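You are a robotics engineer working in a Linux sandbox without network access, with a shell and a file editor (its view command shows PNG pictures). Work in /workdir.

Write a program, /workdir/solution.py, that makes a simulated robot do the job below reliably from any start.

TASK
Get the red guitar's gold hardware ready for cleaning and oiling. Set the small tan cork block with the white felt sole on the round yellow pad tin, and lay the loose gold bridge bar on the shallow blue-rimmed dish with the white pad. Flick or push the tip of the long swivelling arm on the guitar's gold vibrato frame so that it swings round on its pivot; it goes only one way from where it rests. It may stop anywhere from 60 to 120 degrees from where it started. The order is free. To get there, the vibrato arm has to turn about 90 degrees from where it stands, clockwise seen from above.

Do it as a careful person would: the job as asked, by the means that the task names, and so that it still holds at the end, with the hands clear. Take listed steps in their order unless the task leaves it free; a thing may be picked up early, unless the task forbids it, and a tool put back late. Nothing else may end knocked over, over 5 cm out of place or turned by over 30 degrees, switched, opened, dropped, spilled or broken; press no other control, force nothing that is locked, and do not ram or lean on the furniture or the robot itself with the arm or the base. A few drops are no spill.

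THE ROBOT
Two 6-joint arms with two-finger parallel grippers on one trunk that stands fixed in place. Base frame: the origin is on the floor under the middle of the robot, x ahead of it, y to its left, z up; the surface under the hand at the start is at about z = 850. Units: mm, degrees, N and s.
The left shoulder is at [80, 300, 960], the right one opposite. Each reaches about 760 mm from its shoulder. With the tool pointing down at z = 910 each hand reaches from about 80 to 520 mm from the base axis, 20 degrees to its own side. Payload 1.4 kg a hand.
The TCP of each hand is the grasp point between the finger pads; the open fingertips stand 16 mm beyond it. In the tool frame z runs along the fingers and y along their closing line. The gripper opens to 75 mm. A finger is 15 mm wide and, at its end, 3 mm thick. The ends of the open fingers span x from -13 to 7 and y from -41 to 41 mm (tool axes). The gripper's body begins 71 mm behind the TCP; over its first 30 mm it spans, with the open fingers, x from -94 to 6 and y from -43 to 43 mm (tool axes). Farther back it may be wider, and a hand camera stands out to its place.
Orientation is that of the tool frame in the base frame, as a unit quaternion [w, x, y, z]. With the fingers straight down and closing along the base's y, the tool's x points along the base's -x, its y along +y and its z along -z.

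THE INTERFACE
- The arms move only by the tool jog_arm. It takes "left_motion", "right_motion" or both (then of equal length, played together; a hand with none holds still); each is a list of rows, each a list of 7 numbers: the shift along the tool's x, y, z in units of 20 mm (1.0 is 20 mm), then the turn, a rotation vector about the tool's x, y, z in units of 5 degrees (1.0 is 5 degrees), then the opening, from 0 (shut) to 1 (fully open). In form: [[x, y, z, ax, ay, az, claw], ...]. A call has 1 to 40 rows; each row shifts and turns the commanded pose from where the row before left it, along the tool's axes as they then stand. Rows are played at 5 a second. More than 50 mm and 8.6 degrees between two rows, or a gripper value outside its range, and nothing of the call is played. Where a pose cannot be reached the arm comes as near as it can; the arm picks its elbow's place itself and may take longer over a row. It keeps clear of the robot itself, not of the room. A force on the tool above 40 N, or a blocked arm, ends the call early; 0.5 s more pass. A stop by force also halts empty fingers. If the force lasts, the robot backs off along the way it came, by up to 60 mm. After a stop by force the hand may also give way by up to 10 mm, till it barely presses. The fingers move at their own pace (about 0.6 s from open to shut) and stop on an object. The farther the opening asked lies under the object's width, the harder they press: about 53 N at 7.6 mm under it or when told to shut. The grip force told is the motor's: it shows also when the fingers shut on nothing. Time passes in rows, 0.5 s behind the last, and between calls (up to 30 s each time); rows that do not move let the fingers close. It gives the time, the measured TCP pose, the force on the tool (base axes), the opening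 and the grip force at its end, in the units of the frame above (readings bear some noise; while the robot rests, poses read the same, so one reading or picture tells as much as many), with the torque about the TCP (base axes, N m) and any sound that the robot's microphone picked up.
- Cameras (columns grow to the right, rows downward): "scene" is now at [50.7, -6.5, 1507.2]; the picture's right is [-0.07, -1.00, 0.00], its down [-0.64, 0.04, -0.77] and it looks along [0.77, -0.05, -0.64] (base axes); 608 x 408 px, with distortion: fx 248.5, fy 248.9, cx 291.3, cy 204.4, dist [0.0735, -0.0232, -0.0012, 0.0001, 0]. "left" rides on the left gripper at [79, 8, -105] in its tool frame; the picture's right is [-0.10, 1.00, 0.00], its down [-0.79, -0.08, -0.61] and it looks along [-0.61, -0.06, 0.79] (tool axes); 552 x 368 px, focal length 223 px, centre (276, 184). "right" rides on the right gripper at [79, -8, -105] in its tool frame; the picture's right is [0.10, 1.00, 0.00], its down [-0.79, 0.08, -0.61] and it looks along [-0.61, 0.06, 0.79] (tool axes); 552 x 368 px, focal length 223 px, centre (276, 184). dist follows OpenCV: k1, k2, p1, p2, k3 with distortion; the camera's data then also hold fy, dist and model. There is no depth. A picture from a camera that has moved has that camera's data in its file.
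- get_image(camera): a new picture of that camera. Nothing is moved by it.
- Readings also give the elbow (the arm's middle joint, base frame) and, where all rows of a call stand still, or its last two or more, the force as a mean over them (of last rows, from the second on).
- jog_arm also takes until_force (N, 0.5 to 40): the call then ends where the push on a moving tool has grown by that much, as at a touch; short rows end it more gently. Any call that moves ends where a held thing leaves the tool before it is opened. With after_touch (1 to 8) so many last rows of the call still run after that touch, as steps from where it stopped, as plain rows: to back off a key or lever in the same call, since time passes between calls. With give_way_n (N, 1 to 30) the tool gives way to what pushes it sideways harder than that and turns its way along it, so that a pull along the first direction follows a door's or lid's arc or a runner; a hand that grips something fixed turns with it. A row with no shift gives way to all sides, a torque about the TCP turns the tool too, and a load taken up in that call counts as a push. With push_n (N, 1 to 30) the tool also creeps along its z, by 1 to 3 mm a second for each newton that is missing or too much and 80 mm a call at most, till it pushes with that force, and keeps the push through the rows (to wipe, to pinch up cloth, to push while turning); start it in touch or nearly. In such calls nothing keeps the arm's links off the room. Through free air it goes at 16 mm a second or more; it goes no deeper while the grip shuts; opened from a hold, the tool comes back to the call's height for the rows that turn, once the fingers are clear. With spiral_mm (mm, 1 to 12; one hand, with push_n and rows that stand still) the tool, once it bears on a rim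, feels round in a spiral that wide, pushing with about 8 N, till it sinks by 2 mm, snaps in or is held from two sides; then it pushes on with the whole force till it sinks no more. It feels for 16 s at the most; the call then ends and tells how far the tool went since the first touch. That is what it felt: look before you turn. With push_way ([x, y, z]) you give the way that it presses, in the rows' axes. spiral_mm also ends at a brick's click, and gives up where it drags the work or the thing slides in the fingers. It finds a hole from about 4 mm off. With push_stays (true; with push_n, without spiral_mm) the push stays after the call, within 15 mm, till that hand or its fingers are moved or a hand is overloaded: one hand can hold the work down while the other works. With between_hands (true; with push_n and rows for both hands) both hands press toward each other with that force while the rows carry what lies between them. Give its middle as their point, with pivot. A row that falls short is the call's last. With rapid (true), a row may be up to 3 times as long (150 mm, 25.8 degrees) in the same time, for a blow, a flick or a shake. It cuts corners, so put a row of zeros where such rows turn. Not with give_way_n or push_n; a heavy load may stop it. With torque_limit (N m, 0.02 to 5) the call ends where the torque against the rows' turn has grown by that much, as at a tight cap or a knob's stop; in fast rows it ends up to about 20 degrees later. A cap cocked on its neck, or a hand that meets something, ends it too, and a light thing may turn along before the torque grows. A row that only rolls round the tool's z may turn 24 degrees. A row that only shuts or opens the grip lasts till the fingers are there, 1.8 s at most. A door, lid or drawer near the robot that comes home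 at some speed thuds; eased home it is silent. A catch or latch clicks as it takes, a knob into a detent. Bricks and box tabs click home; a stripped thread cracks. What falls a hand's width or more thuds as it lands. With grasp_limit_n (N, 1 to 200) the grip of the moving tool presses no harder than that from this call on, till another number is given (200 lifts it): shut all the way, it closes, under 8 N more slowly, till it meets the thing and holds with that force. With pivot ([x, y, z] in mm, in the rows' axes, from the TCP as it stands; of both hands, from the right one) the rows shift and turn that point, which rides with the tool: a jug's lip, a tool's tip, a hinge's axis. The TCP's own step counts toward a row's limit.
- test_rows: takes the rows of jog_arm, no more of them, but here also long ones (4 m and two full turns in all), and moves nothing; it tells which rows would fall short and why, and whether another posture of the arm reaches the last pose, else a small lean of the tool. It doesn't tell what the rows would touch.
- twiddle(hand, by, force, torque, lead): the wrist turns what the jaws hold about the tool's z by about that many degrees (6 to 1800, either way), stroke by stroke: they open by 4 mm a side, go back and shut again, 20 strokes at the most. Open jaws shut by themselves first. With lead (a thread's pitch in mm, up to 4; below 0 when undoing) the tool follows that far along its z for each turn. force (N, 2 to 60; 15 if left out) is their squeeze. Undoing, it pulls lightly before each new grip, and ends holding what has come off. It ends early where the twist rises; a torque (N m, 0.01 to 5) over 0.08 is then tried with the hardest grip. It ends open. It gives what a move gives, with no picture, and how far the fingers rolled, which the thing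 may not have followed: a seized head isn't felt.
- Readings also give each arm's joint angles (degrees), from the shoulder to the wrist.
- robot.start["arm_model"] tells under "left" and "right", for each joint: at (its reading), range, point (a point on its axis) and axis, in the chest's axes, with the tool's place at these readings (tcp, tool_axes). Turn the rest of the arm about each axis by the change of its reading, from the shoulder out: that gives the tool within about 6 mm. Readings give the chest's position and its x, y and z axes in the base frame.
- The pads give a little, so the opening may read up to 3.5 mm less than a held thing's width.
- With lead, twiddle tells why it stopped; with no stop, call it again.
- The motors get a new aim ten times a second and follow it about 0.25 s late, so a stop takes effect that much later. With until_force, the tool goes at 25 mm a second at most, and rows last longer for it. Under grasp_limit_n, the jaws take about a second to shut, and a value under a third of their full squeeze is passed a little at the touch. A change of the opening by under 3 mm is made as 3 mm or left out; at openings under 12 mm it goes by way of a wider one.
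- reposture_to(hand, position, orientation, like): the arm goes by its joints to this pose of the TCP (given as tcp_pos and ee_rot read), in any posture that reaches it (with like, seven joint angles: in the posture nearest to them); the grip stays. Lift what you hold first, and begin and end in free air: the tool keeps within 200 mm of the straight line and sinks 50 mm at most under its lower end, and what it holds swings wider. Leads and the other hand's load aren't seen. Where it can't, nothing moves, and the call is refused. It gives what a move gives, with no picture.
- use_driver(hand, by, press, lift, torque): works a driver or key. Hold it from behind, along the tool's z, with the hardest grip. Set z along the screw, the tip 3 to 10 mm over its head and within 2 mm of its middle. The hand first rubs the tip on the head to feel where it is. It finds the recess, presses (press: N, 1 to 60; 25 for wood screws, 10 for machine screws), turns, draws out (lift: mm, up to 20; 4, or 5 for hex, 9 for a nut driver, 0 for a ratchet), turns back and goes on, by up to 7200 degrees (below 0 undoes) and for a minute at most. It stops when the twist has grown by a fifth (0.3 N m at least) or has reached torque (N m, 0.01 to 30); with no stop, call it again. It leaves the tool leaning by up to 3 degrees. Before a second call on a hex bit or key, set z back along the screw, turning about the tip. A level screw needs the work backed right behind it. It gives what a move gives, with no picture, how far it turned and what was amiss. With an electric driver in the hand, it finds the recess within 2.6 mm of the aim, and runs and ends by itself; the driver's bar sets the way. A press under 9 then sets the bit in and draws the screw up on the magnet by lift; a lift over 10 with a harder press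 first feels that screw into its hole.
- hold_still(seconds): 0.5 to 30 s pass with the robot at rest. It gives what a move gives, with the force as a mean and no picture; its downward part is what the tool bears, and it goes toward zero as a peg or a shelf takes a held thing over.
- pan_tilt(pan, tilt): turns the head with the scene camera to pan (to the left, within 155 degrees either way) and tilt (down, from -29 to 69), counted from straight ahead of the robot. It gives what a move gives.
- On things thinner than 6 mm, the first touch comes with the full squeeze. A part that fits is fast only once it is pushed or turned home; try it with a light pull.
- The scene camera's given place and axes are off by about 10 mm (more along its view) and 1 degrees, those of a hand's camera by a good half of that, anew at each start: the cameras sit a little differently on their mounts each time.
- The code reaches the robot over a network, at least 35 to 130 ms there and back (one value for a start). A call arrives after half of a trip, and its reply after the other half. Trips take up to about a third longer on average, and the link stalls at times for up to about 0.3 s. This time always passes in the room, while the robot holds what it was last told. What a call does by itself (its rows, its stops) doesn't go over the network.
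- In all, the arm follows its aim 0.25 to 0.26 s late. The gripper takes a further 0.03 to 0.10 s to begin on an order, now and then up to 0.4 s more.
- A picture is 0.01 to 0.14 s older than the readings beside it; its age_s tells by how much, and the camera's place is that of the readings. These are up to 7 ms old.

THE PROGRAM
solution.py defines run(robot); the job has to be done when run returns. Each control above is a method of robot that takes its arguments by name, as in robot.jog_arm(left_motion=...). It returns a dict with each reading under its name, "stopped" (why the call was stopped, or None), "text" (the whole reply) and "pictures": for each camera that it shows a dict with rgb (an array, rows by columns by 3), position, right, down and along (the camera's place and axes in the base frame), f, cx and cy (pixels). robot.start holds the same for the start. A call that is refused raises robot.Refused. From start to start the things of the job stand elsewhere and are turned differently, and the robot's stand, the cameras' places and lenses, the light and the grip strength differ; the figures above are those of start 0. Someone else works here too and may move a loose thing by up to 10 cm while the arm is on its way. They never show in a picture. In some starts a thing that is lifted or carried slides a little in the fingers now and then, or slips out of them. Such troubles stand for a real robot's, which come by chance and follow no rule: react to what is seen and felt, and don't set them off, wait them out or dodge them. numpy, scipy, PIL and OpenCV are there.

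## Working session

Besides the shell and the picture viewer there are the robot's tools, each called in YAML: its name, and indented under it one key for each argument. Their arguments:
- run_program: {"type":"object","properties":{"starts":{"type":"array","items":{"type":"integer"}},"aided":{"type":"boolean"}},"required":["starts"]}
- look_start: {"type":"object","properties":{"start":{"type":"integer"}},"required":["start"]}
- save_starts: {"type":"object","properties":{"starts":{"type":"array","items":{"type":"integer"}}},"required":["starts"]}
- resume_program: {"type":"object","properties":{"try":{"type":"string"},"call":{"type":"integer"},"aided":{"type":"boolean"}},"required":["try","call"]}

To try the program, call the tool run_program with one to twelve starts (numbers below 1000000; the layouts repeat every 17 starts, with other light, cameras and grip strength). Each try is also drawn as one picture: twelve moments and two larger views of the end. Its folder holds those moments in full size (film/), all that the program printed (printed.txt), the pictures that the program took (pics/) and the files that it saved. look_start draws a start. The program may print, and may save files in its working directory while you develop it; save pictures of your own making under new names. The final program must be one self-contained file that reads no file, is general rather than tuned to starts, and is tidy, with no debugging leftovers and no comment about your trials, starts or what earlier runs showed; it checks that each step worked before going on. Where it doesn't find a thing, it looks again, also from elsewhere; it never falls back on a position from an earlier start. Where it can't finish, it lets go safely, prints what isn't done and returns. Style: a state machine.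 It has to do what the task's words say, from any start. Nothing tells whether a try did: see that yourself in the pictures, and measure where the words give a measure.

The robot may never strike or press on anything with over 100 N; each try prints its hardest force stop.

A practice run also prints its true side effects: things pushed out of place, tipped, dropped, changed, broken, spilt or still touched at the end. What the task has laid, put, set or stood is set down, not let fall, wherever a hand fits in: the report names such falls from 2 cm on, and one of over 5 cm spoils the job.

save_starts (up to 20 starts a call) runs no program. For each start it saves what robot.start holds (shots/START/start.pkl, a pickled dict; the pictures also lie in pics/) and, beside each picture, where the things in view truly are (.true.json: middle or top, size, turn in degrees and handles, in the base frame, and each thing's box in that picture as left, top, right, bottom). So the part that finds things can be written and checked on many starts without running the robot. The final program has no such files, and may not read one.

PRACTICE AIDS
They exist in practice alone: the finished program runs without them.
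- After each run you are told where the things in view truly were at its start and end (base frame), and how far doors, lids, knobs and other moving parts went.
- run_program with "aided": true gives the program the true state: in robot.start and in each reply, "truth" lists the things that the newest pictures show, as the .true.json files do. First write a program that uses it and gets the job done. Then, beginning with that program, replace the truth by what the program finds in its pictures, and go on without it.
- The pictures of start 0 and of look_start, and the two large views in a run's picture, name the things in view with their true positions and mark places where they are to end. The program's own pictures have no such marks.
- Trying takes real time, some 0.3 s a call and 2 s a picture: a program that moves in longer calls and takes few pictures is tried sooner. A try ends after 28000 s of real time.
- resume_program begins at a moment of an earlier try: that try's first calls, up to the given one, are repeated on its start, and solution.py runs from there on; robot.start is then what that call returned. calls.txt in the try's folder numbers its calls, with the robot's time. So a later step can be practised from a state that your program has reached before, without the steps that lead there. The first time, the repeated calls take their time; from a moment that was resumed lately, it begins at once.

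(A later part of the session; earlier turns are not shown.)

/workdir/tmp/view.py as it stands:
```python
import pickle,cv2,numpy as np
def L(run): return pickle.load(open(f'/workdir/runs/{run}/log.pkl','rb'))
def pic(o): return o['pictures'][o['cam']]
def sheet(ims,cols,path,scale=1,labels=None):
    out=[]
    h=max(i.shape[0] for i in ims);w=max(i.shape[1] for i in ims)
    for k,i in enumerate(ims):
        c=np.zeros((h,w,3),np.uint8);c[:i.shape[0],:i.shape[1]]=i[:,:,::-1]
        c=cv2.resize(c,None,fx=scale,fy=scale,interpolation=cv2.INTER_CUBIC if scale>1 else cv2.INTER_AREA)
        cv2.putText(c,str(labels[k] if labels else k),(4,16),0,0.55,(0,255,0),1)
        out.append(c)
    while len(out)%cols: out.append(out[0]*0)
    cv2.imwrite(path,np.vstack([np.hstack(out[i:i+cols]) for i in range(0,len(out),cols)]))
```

View /workdir/tmp/s1028.png

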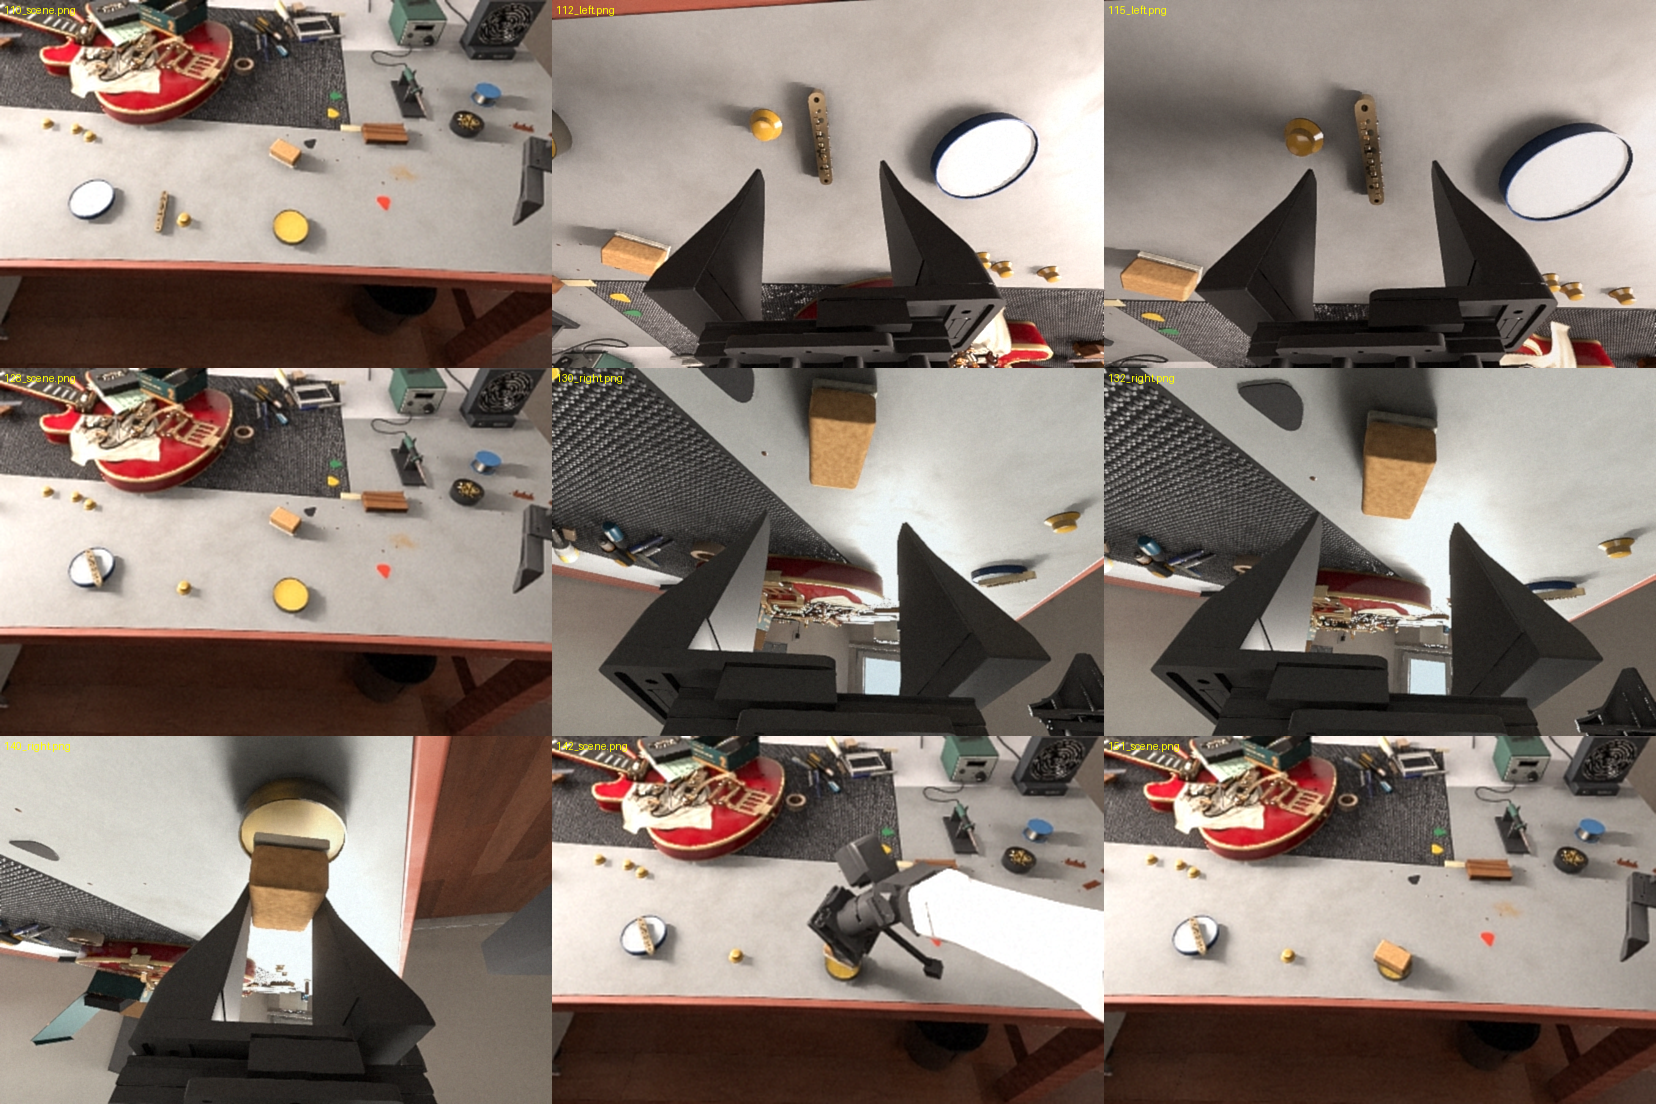

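View /workdir/tmp/s1032.png

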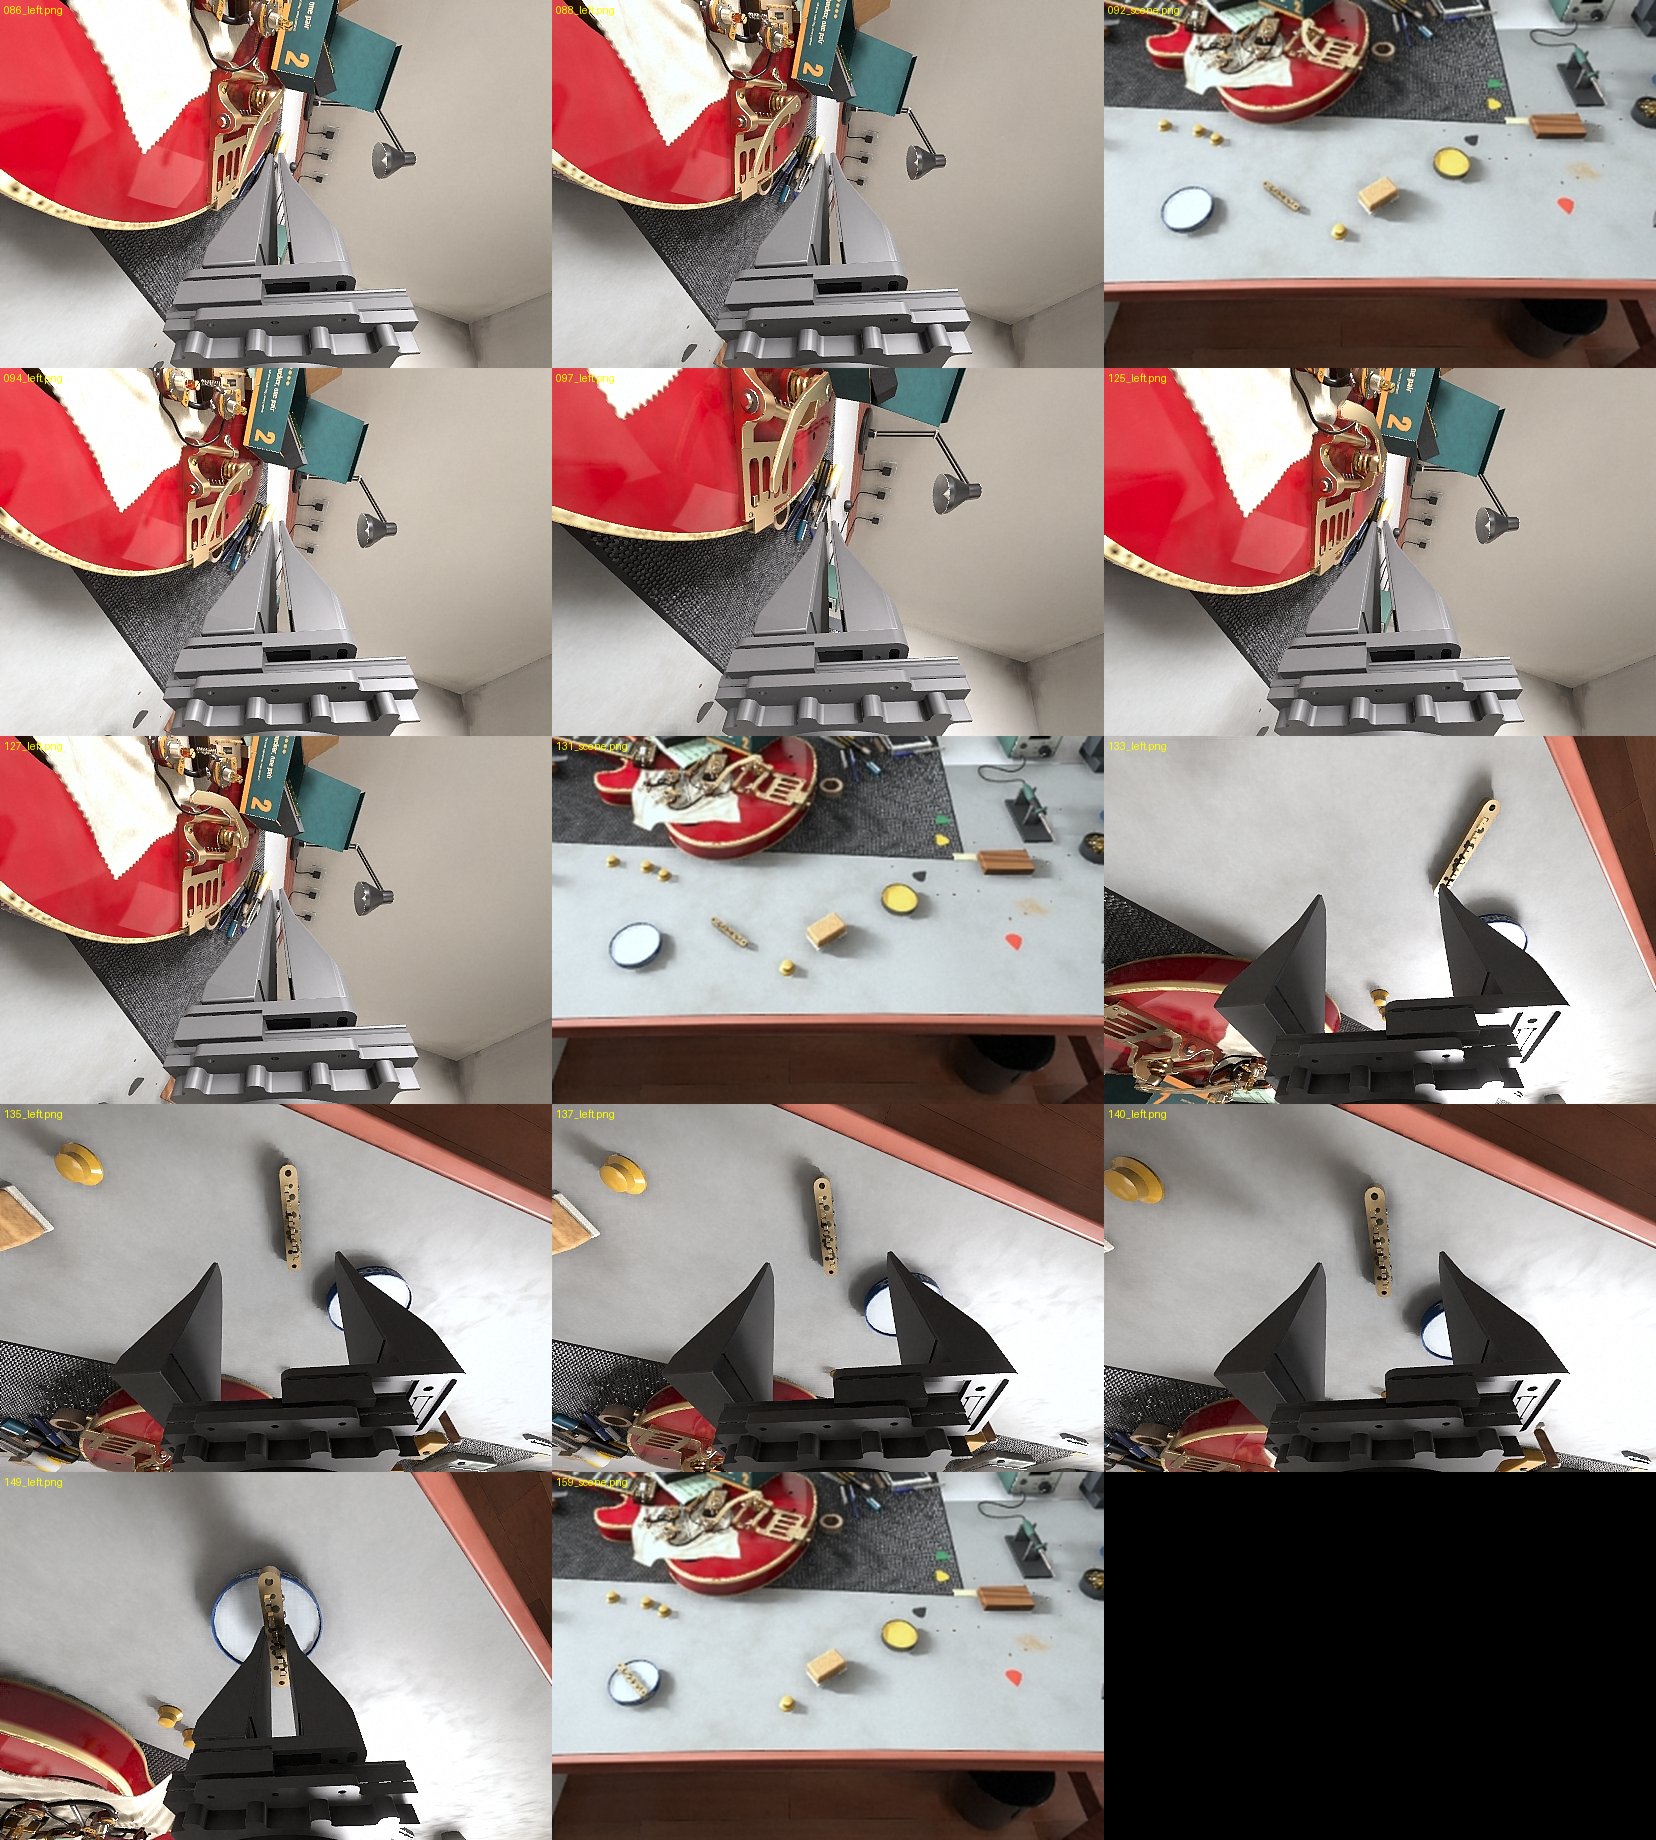

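View /workdir/tmp/s1034.png

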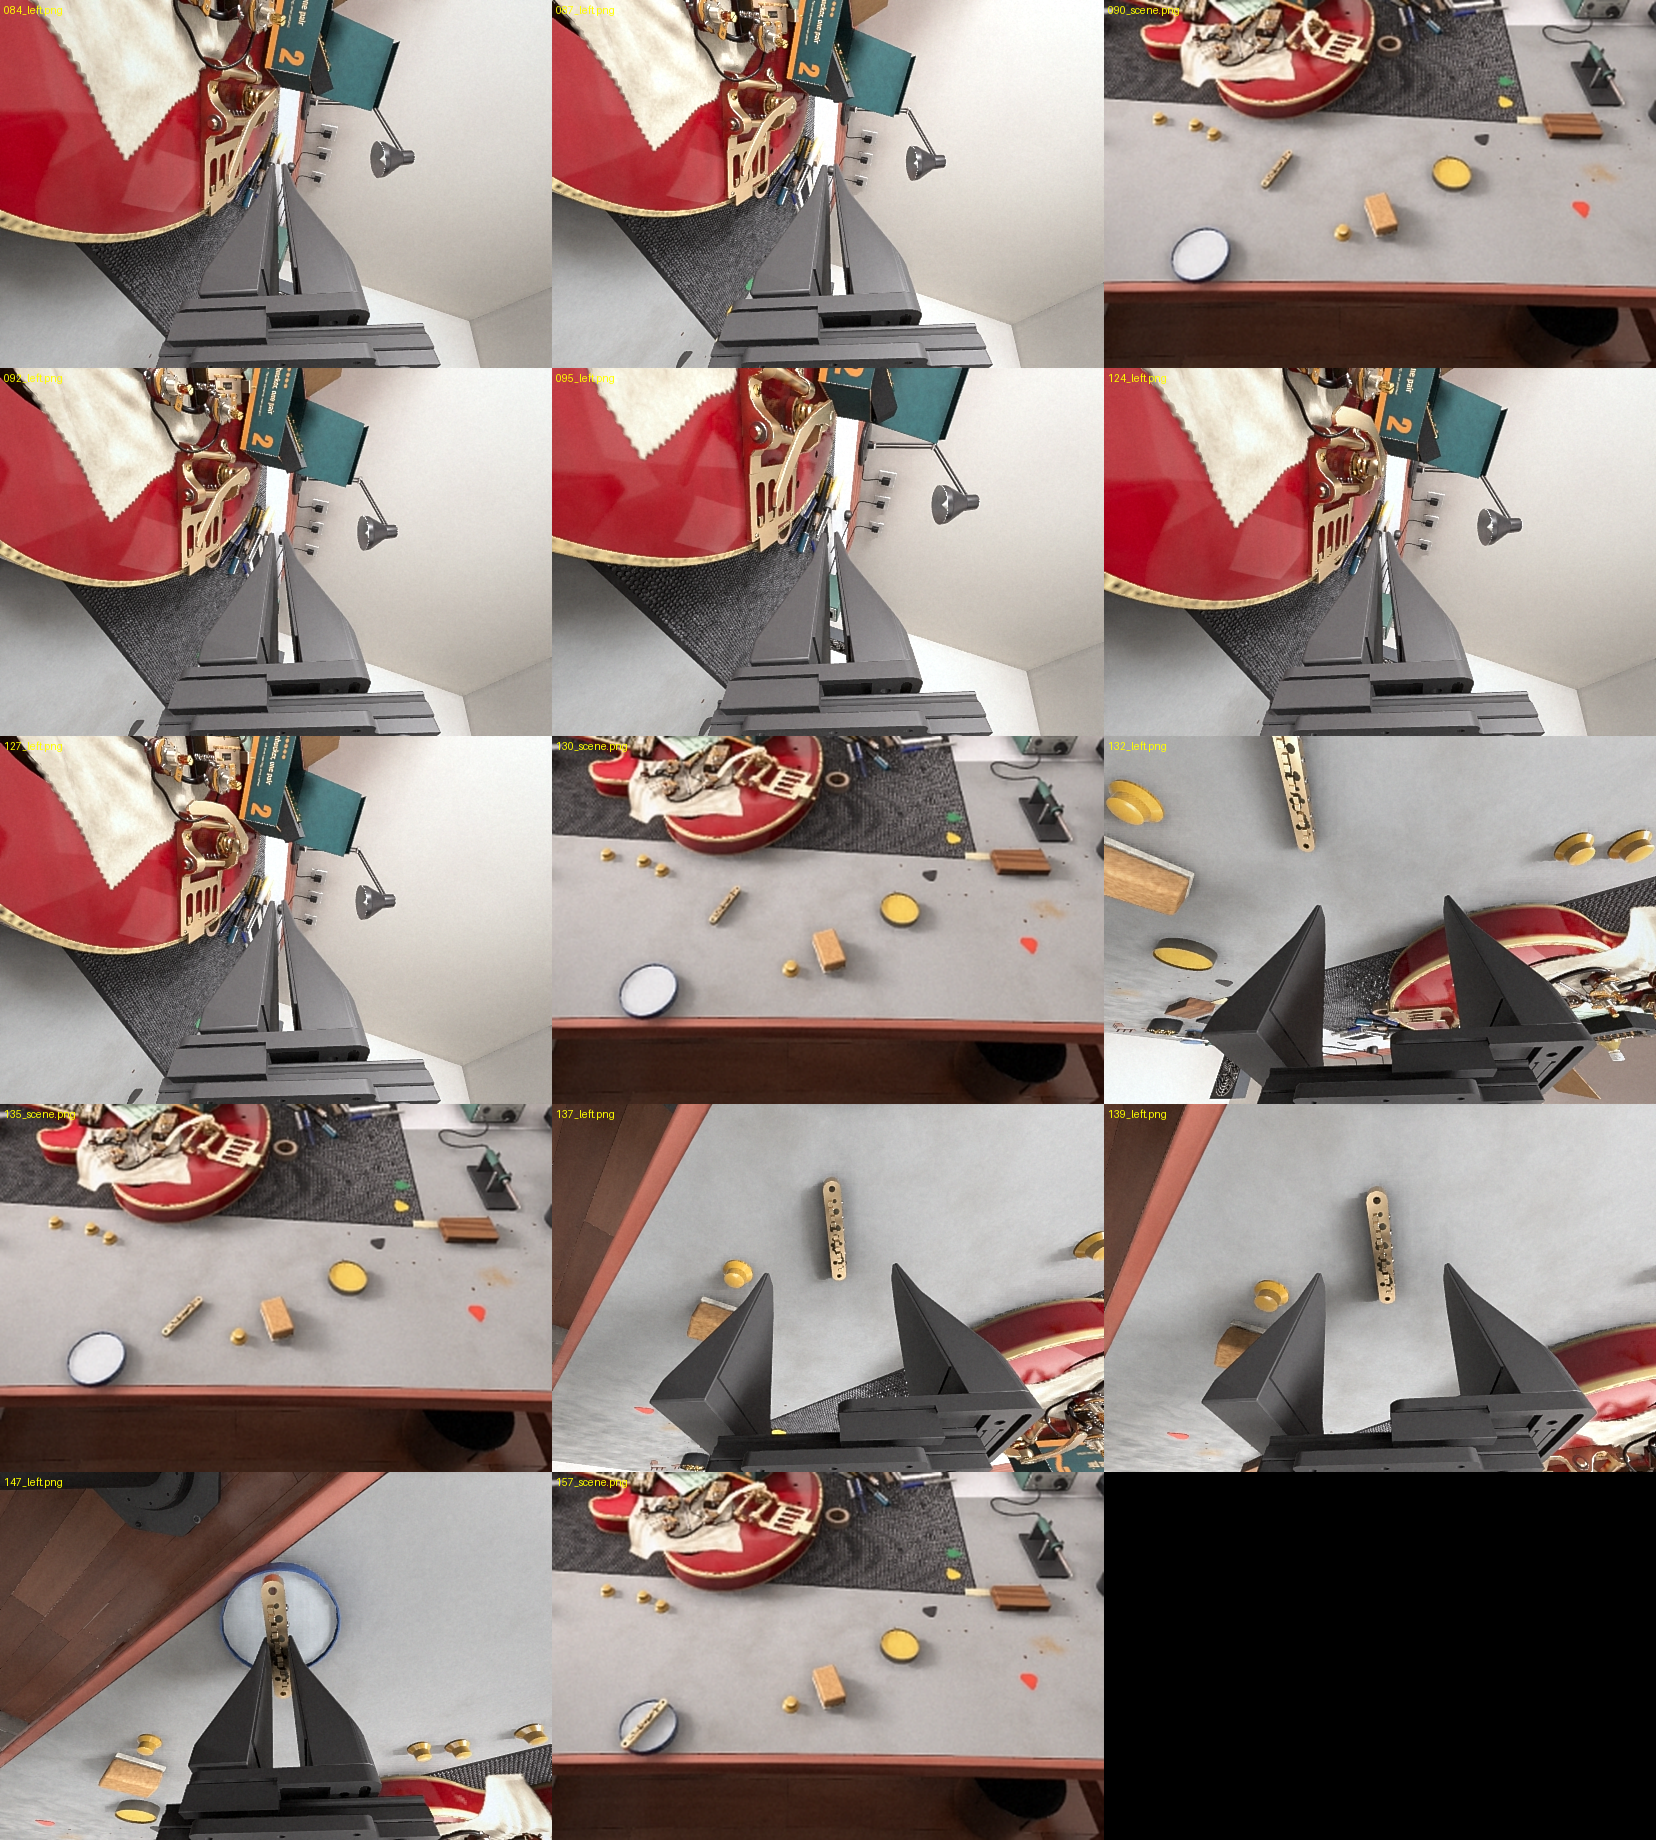

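View /workdir/tmp/s1022.png

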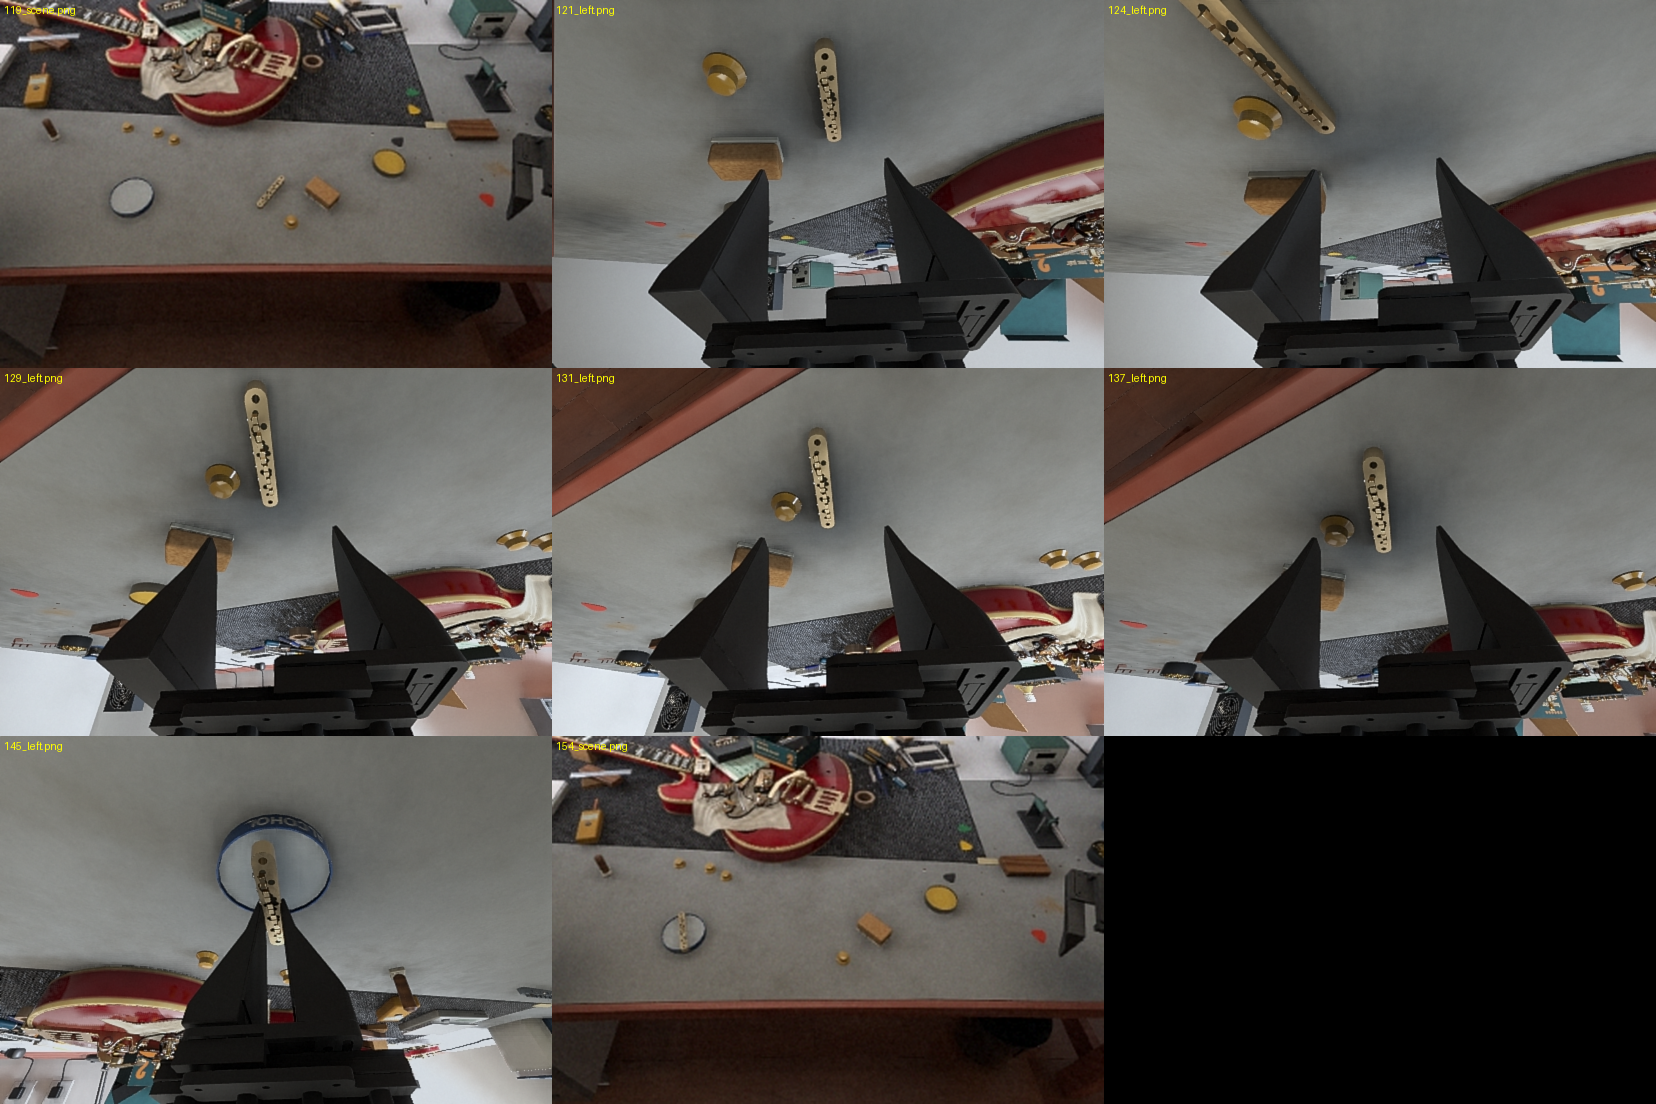

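```bash
cd /workdir/tmp; cat build.py; ls *.py *.sh; echo; cat hook.py; echo ------; cat hook2.py; echo -----; cat lg.py
```

```text
import glob,sys
parts=sorted(glob.glob('/workdir/src/[0-9]*.py'))
src=''.join(open(p).read() for p in parts)
open('/workdir/tmp/sol.py','w').write(src)
if len(sys.argv)>1:
    for a in sys.argv[1:]:
        if a!='final': src+='\n\n'+open(f'/workdir/tmp/{a}.py').read()
    open('/workdir/solution.py','w').write(src)
build.py
data.py
e1.py
e2.py
e3.py
e4.py
e5.py
e6.py
e7.py
ed.py
final_v1.py
fitm.py
fr.py
grip.py
hd.py
hook.py
hook2.py
hook3.py
kin.py
lg.py
lib0.py
merge.py
rect.py
sfm.py
sheet2.py
sol.py
solution_v009.py
st.sh
t2.py
t_bar.py
t_cal.py
t_d.py
t_find.py
t_find2.py
t_gl.py
t_logs.py
t_look.py
t_m.py
t_plan.py
t_reach.py
t_tint.py
t_vib.py
t_z.py
v1.py
v2.py
v3.py
v4.py
v5.py
view.py

# ---- development hook (not part of the final program)
import pickle, time as _time, traceback
np.set_printoptions(precision=1, suppress=True, linewidth=200)
_L = dict(views=[], calls=[], states=[]); _OUT = []
def _log(*a):
    _OUT.append(' '.join(str(x) for x in a))
class _Proxy:
    def __init__(s, r): s._r = r; s.start = r.start; s.Refused = r.Refused; s.n = 0; s.t = 0; s.truth = r.start.get('truth')
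    def __getattr__(s, name):
        def call(**k):
            o = getattr(s._r, name)(**k); s.n += 1; s.t = o.get('time_s', s.t); s.truth = o.get('truth', s.truth)
            _L['calls'].append((name, k, {a: b for a, b in o.items() if a not in ('pictures', 'arm_model')}))
            if o.get('stopped') or 'out of reach' in o['text'] or 'sound' in o['text']:
                _log('  !!', s.n, ' ; '.join(l for l in o['text'].split('\n') if not l.startswith(('left_', 'right_', 'chest', 'head', 'time_s')))[:400])
            if name == 'get_image': s.last_truth = o.get('truth')
            return o
        return call
def _wrap(cls, name, after):
    f = getattr(cls, name)
    def g(self, *a, **k):
        r = f(self, *a, **k); after(self, r, *a, **k); return r
    setattr(cls, name, g)
def _p(T): return 'None' if T is None else '%s %.0f' % (T[:3, 3], heading(T[:, 0]))
def run(robot):
    R = _Proxy(robot); job = Job(R); cur = ['']
    def seen(s, v, *a, **k):
        v.state = cur[0]; v.n = R.n; v.truth = R.last_truth; v.things = {k.name: p for k, p in job.things.items()}; v.vib = job.vibrato; v.swing = job.swing
        _L['views'].append(v); _log('  view', len(_L['views']) - 1, v.camera)
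    _wrap(Arm, 'look', seen); _wrap(Job, 'look_with_head', seen)
    def moved(s, r, *poses, **k):
        _log('   mv', R.n, s.hand[0], s.pose[:3, 3], 'err', (s.pose - poses[-1])[:3, 3], 'rot', step_between(poses[-1], s.pose)[3:], 'e %.0f/%.0f' % (inverse(s.hand, s.pose)[2], inverse(s.hand, read_pose(s.reply, s.hand))[2]), 'F', np.array(s.reply[s.hand + '_force']), 'w', s.width)
    _wrap(Arm, 'move', moved)
    _wrap(Arm, 'settle', lambda s, r, pose, *a, **k: _log('  settle', (s.pose - pose)[:3, 3]))
    _wrap(Arm, 'grip', lambda s, r, o, **k: _log('  grip', o, '->', s.width, s.reply[s.hand + '_grip_force'], s.pose[:3, 3]))
    _wrap(Calibration, 'solve', lambda s, r: _log('  solve', r.astype(int), *['\n      %s %s' % (c[0], s.errors[c]) for c in s.CAMERAS]))
    _wrap(Calibration, 'sight_fingers', lambda s, r, v: _log('  fingers', v.camera, r, s.errors[v.camera][13:16]))
    _wrap(Job, 'plan', lambda s, r, k: _log('  plan', k.name, r and (r.hand, round(r.cost, 1), r.span, 'tilt %.0f' % np.degrees(np.arccos(-r.grip[2, 2])), _p(r.goal))))
    G = globals()
    def wrapf(name, after):
        f = G[name]
        def g(*a, **k):
            r = f(*a, **k); after(r, *a, **k); return r
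        G[name] = g
    wrapf('find_thing', lambda r, k, *a, **kw: _log('  find', k.name, _p(r.pose), 'c %.2f v %.2f' % (r.contrast, r.visible)))
    wrapf('find_vibrato', lambda r, *a, **kw: _log('  findvib', _p(r.pose), 'c %.2f' % r.contrast))
    wrapf('refit_vibrato', lambda r, *a, **kw: _log('  refit', _p(r.pose), 'c %.2f v %.2f' % (r.contrast, r.visible)))
    wrapf('measure_swing', lambda r, *a, **kw: _log('  measure %.0f c %.2f' % r))
    for st in State:
        if st is State.DONE: continue
        def mk(st, f):
            def g():
                cur[0] = st.name; _log(st.name, 'call', R.n, 't', R.t, 'cpu %.0f' % _time.process_time()); _L['states'].append(st.name); r = f()
                if st.name in ('AIM', 'GAUGE'): _log('  vib', _p(job.vibrato), 'swing %.1f' % job.swing, [x['now'] for x in R.last_truth or [] if x['name'] == 'vibrato arm'])
                return r
            return g
        setattr(job, st.name.lower(), mk(st, getattr(job, st.name.lower())))
    try: job.run()
    except Exception: _log(traceback.format_exc()); print(traceback.format_exc()[-600:])
    finally:
        _log('END', {k.name: _p(p) for k, p in job.things.items()})
        open('log.txt', 'w').write('\n'.join(_OUT))
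        _L['views'] = [{k: x for k, x in v.__dict__.items() if k != 'tints'} for v in _L['views']]
        _L['start'] = {k: x for k, x in robot.start.items()}; _L['errors'] = job.calibration.errors
        pickle.dump(_L, open('log.pkl', 'wb'))
        print(''.join(s[:2].capitalize() for s in _L['states']), 't', R.t, 'swing %.0f' % job.swing)
------
_run0 = run
def run(robot):
    push0, settle0 = Job.push, Arm.settle
    n = [None]
    def push(self):
        n[0] = 0
        try: return push0(self)
        finally: n[0] = None
    def settle(self, pose, *a, **k):
        r = settle0(self, pose, *a, **k)
        if n[0] is not None:
            if n[0] < 6: self.look().target = pose
            n[0] += 1
        return r
    Job.push, Arm.settle = push, settle
    choose0 = Job.choose
    Job.choose = lambda self: (lambda s: s if s is State.AIM and self.tries['swing'] < 3 else State.DONE)(choose0(self))
    _run0(robot)
-----
import pickle,glob,cv2,numpy as np
from sol import *
from view import sheet
np.set_printoptions(precision=1,suppress=True,linewidth=200)
def log(run):
    d=sorted(glob.glob(f'/workdir/runs/{run}*'))[0]; l=pickle.load(open(d+'/log.pkl','rb')); vs=[]
    for x in l['views']:
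        v=View.__new__(View); v.__dict__.update(x); vs.append(v)
    l['views']=vs; return l
def crop(v,P,im,size=380,pad=1.3):
    uv=v.project(P);c=(uv.max(0)+uv.min(0))/2;r=np.ptp(uv,axis=0).max()*pad/2;s=size/2/r
    M=np.array([[s,0,size/2-c[0]*s],[0,s,size/2-c[1]*s]])
    return cv2.warpAffine(im,M,(size,size),flags=cv2.INTER_CUBIC),lambda p:tuple(int(x) for x in (M@np.r_[p,1]).round())
def draw(v,im,f,parts,pose,col):
    for hull,n in parts:
        for p in v.outline(apply(pose,hull),abs(n)*2)[0]: cv2.circle(im,f(p),1,col,-1)
def vibcrop(v,pose,swing,size=500,pad=1.3,marks=True,alt=None):
    parts=vibrato_parts(swing);P=apply(pose,np.concatenate([h for h,_ in parts+vibrato_parts(0)]))
    im,f=crop(v,P,v.rgb,size,pad)
    if marks: draw(v,im,f,parts,pose,(0,255,0))
    if alt is not None: draw(v,im,f,parts,alt,(0,200,255))
    return im
```

```bash
cd /workdir; cat > solution.py <<'E'
def run(robot):
    print("\n".join(l for l in robot.start["text"].split("\n") if not l.startswith(("right_", "chest", "head")))[:900])
    print("stopped:", robot.start["stopped"])
E
```

```text
(no output)
```

resume_program:
  try: "019_start1028"
  call: 102

```text
start 1028: the program ran to its end; ended at 139 s after 0 calls; force stops 0; side effects: none; picture: runs/021_start1028/film.png
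truly, at the start (base frame, mm): felt polishing block middle [555.0, -63.0, 864.0], turned 56.0 degrees; oil pad tin middle [388.0, -67.0, 856.0], turned -96.0 degrees; gold guitar bridge middle [416.0, 175.0, 857.0], turned -178.0 degrees; alcohol pad dish middle [438.0, 312.0, 856.0], turned 82.0 degrees; vibrato arm middle [813.0, 179.0, 942.0], turned to 0.0 degrees (shut 0.0, open 130.0); guitar pick middle [448.0, -250.0, 851.0], turned -90.0 degrees; gold control knob middle [400.0, 130.0, 857.0], turned -90.0 degrees; gold control knob middle [598.0, 372.0, 857.0], turned -90.0 degrees; soldering block middle [620.0, -285.0, 859.0], turned -90.0 degrees; guitar pick middle [596.0, -121.0, 851.0], turned 40.0 degrees; guitar pick middle [692.0, -179.0, 853.0], turned 110.0 degrees; soldering iron middle [719.0, -370.0, 898.0], turned 180.0 degrees; tone link middle [747.0, 348.0, 905.0]; iron stand middle [745.0, -370.0, 878.0], turned -90.0 degrees; copper earth claw middle [595.0, -605.0, 854.0], turned -65.0 degrees; guitar pick middle [750.0, -197.0, 853.0], turned -15.0 degrees
truly, at the end (base frame, mm): felt polishing block middle [555.0, -63.0, 864.0], turned 56.0 degrees; oil pad tin middle [388.0, -67.0, 856.0], turned -96.0 degrees; gold guitar bridge middle [432.0, 304.0, 868.0], turned -148.0 degrees; alcohol pad dish middle [438.0, 312.0, 856.0], turned 83.0 degrees; vibrato arm middle [825.0, 246.0, 942.0], turned to 85.4 degrees (shut 0.0, open 130.0); gold control knob middle [598.0, 372.0, 857.0], turned -90.0 degrees; gold control knob middle [400.0, 130.0, 857.0], turned -90.0 degrees; guitar pick middle [448.0, -250.0, 851.0], turned -90.0 degrees; tone link middle [747.0, 348.0, 905.0]; neck tone pot middle [762.0, 377.0, 914.0],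 turned -118.0 degrees; soldering block middle [620.0, -285.0, 859.0], turned -90.0 degrees; brass wool tip cleaner middle [650.0, -470.0, 863.0], turned -90.0 degrees; bridge tone pot middle [789.0, 305.0, 913.0], turned -128.0 degrees; copper earth claw middle [595.0, -605.0, 854.0], turned -65.0 degrees; polishing cloth middle [795.0, 364.0, 900.0], its own corners [[749.0, 472.0, 852.0], [696.0, 229.0, 901.0], [881.0, 278.0, 901.0], [874.0, 471.0, 901.0]], 95% lying open; felt oil dauber middle [610.0, 630.0, 877.0], turned -55.0 degrees
truly, parts that move: vibrato arm turns from 0 (shut) to 130 (open) degrees: 0 at the start, 0 to 85.4 on the way, 85.4 at the end; vibrato rocker turns from -2 (shut) to 12 (open) degrees: -0 at the start, -0.1 to 0.6 on the way, 0.2 at the end
time_s: 139.5
left_tcp_pos: [434.8, 311.9, 897.0]
left_ee_rot: [-0.019, -0.227, 0.974, 0.013]
left_force: [-1.1, 0.0, -0.2]
left_ft_torque: [-0.01, -0.04, 0.0]
left_gripper_width: 0.0
left_grip_force: 40.0
left_joint angles: [-3.9, 36.2, 0.0, 76.2, 70.1, 91.0, 22.3]
left_elbow: [235.2, 311.9, 1173.0]
left joints allow a turn about the tool's z of: [140.0, -90.0]
stopped in row 7 (left hand): the held thing left the tool; the commanded pose is now the measured one
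stopped: stopped in row 7 (left hand): the held thing left the tool; the commanded pose is now the measured one
```

```bash
cd /workdir; cp tmp/final_v1.py solution.py; md5sum solution.py; cat runs/021*/printed.txt
```

```text
49ddce36e7b49f4988c6535a6f114fdd  solution.py
time_s: 139.5
left_tcp_pos: [434.8, 311.9, 897.0]
left_ee_rot: [-0.019, -0.227, 0.974, 0.013]
left_force: [-1.1, 0.0, -0.2]
left_ft_torque: [-0.01, -0.04, 0.0]
left_gripper_width: 0.0
left_grip_force: 40.0
left_joint angles: [-3.9, 36.2, 0.0, 76.2, 70.1, 91.0, 22.3]
left_elbow: [235.2, 311.9, 1173.0]
left joints allow a turn about the tool's z of: [140.0, -90.0]
stopped in row 7 (left hand): the held thing left the tool; the commanded pose is now the measured one
stopped: stopped in row 7 (left hand): the held thing left the tool; the commanded pose is now the measured one
```

```bash
cd /workdir
python3 -c "
L=[1,3,11,12,14,16,7,15,9,2,8,0]
print([17*(2000+137*i)+l for i,l in enumerate(L)])"
```

```text
[34001, 36332, 38669, 40999, 43330, 45661, 47981, 50318, 52641, 54963, 57298, 59619]
```

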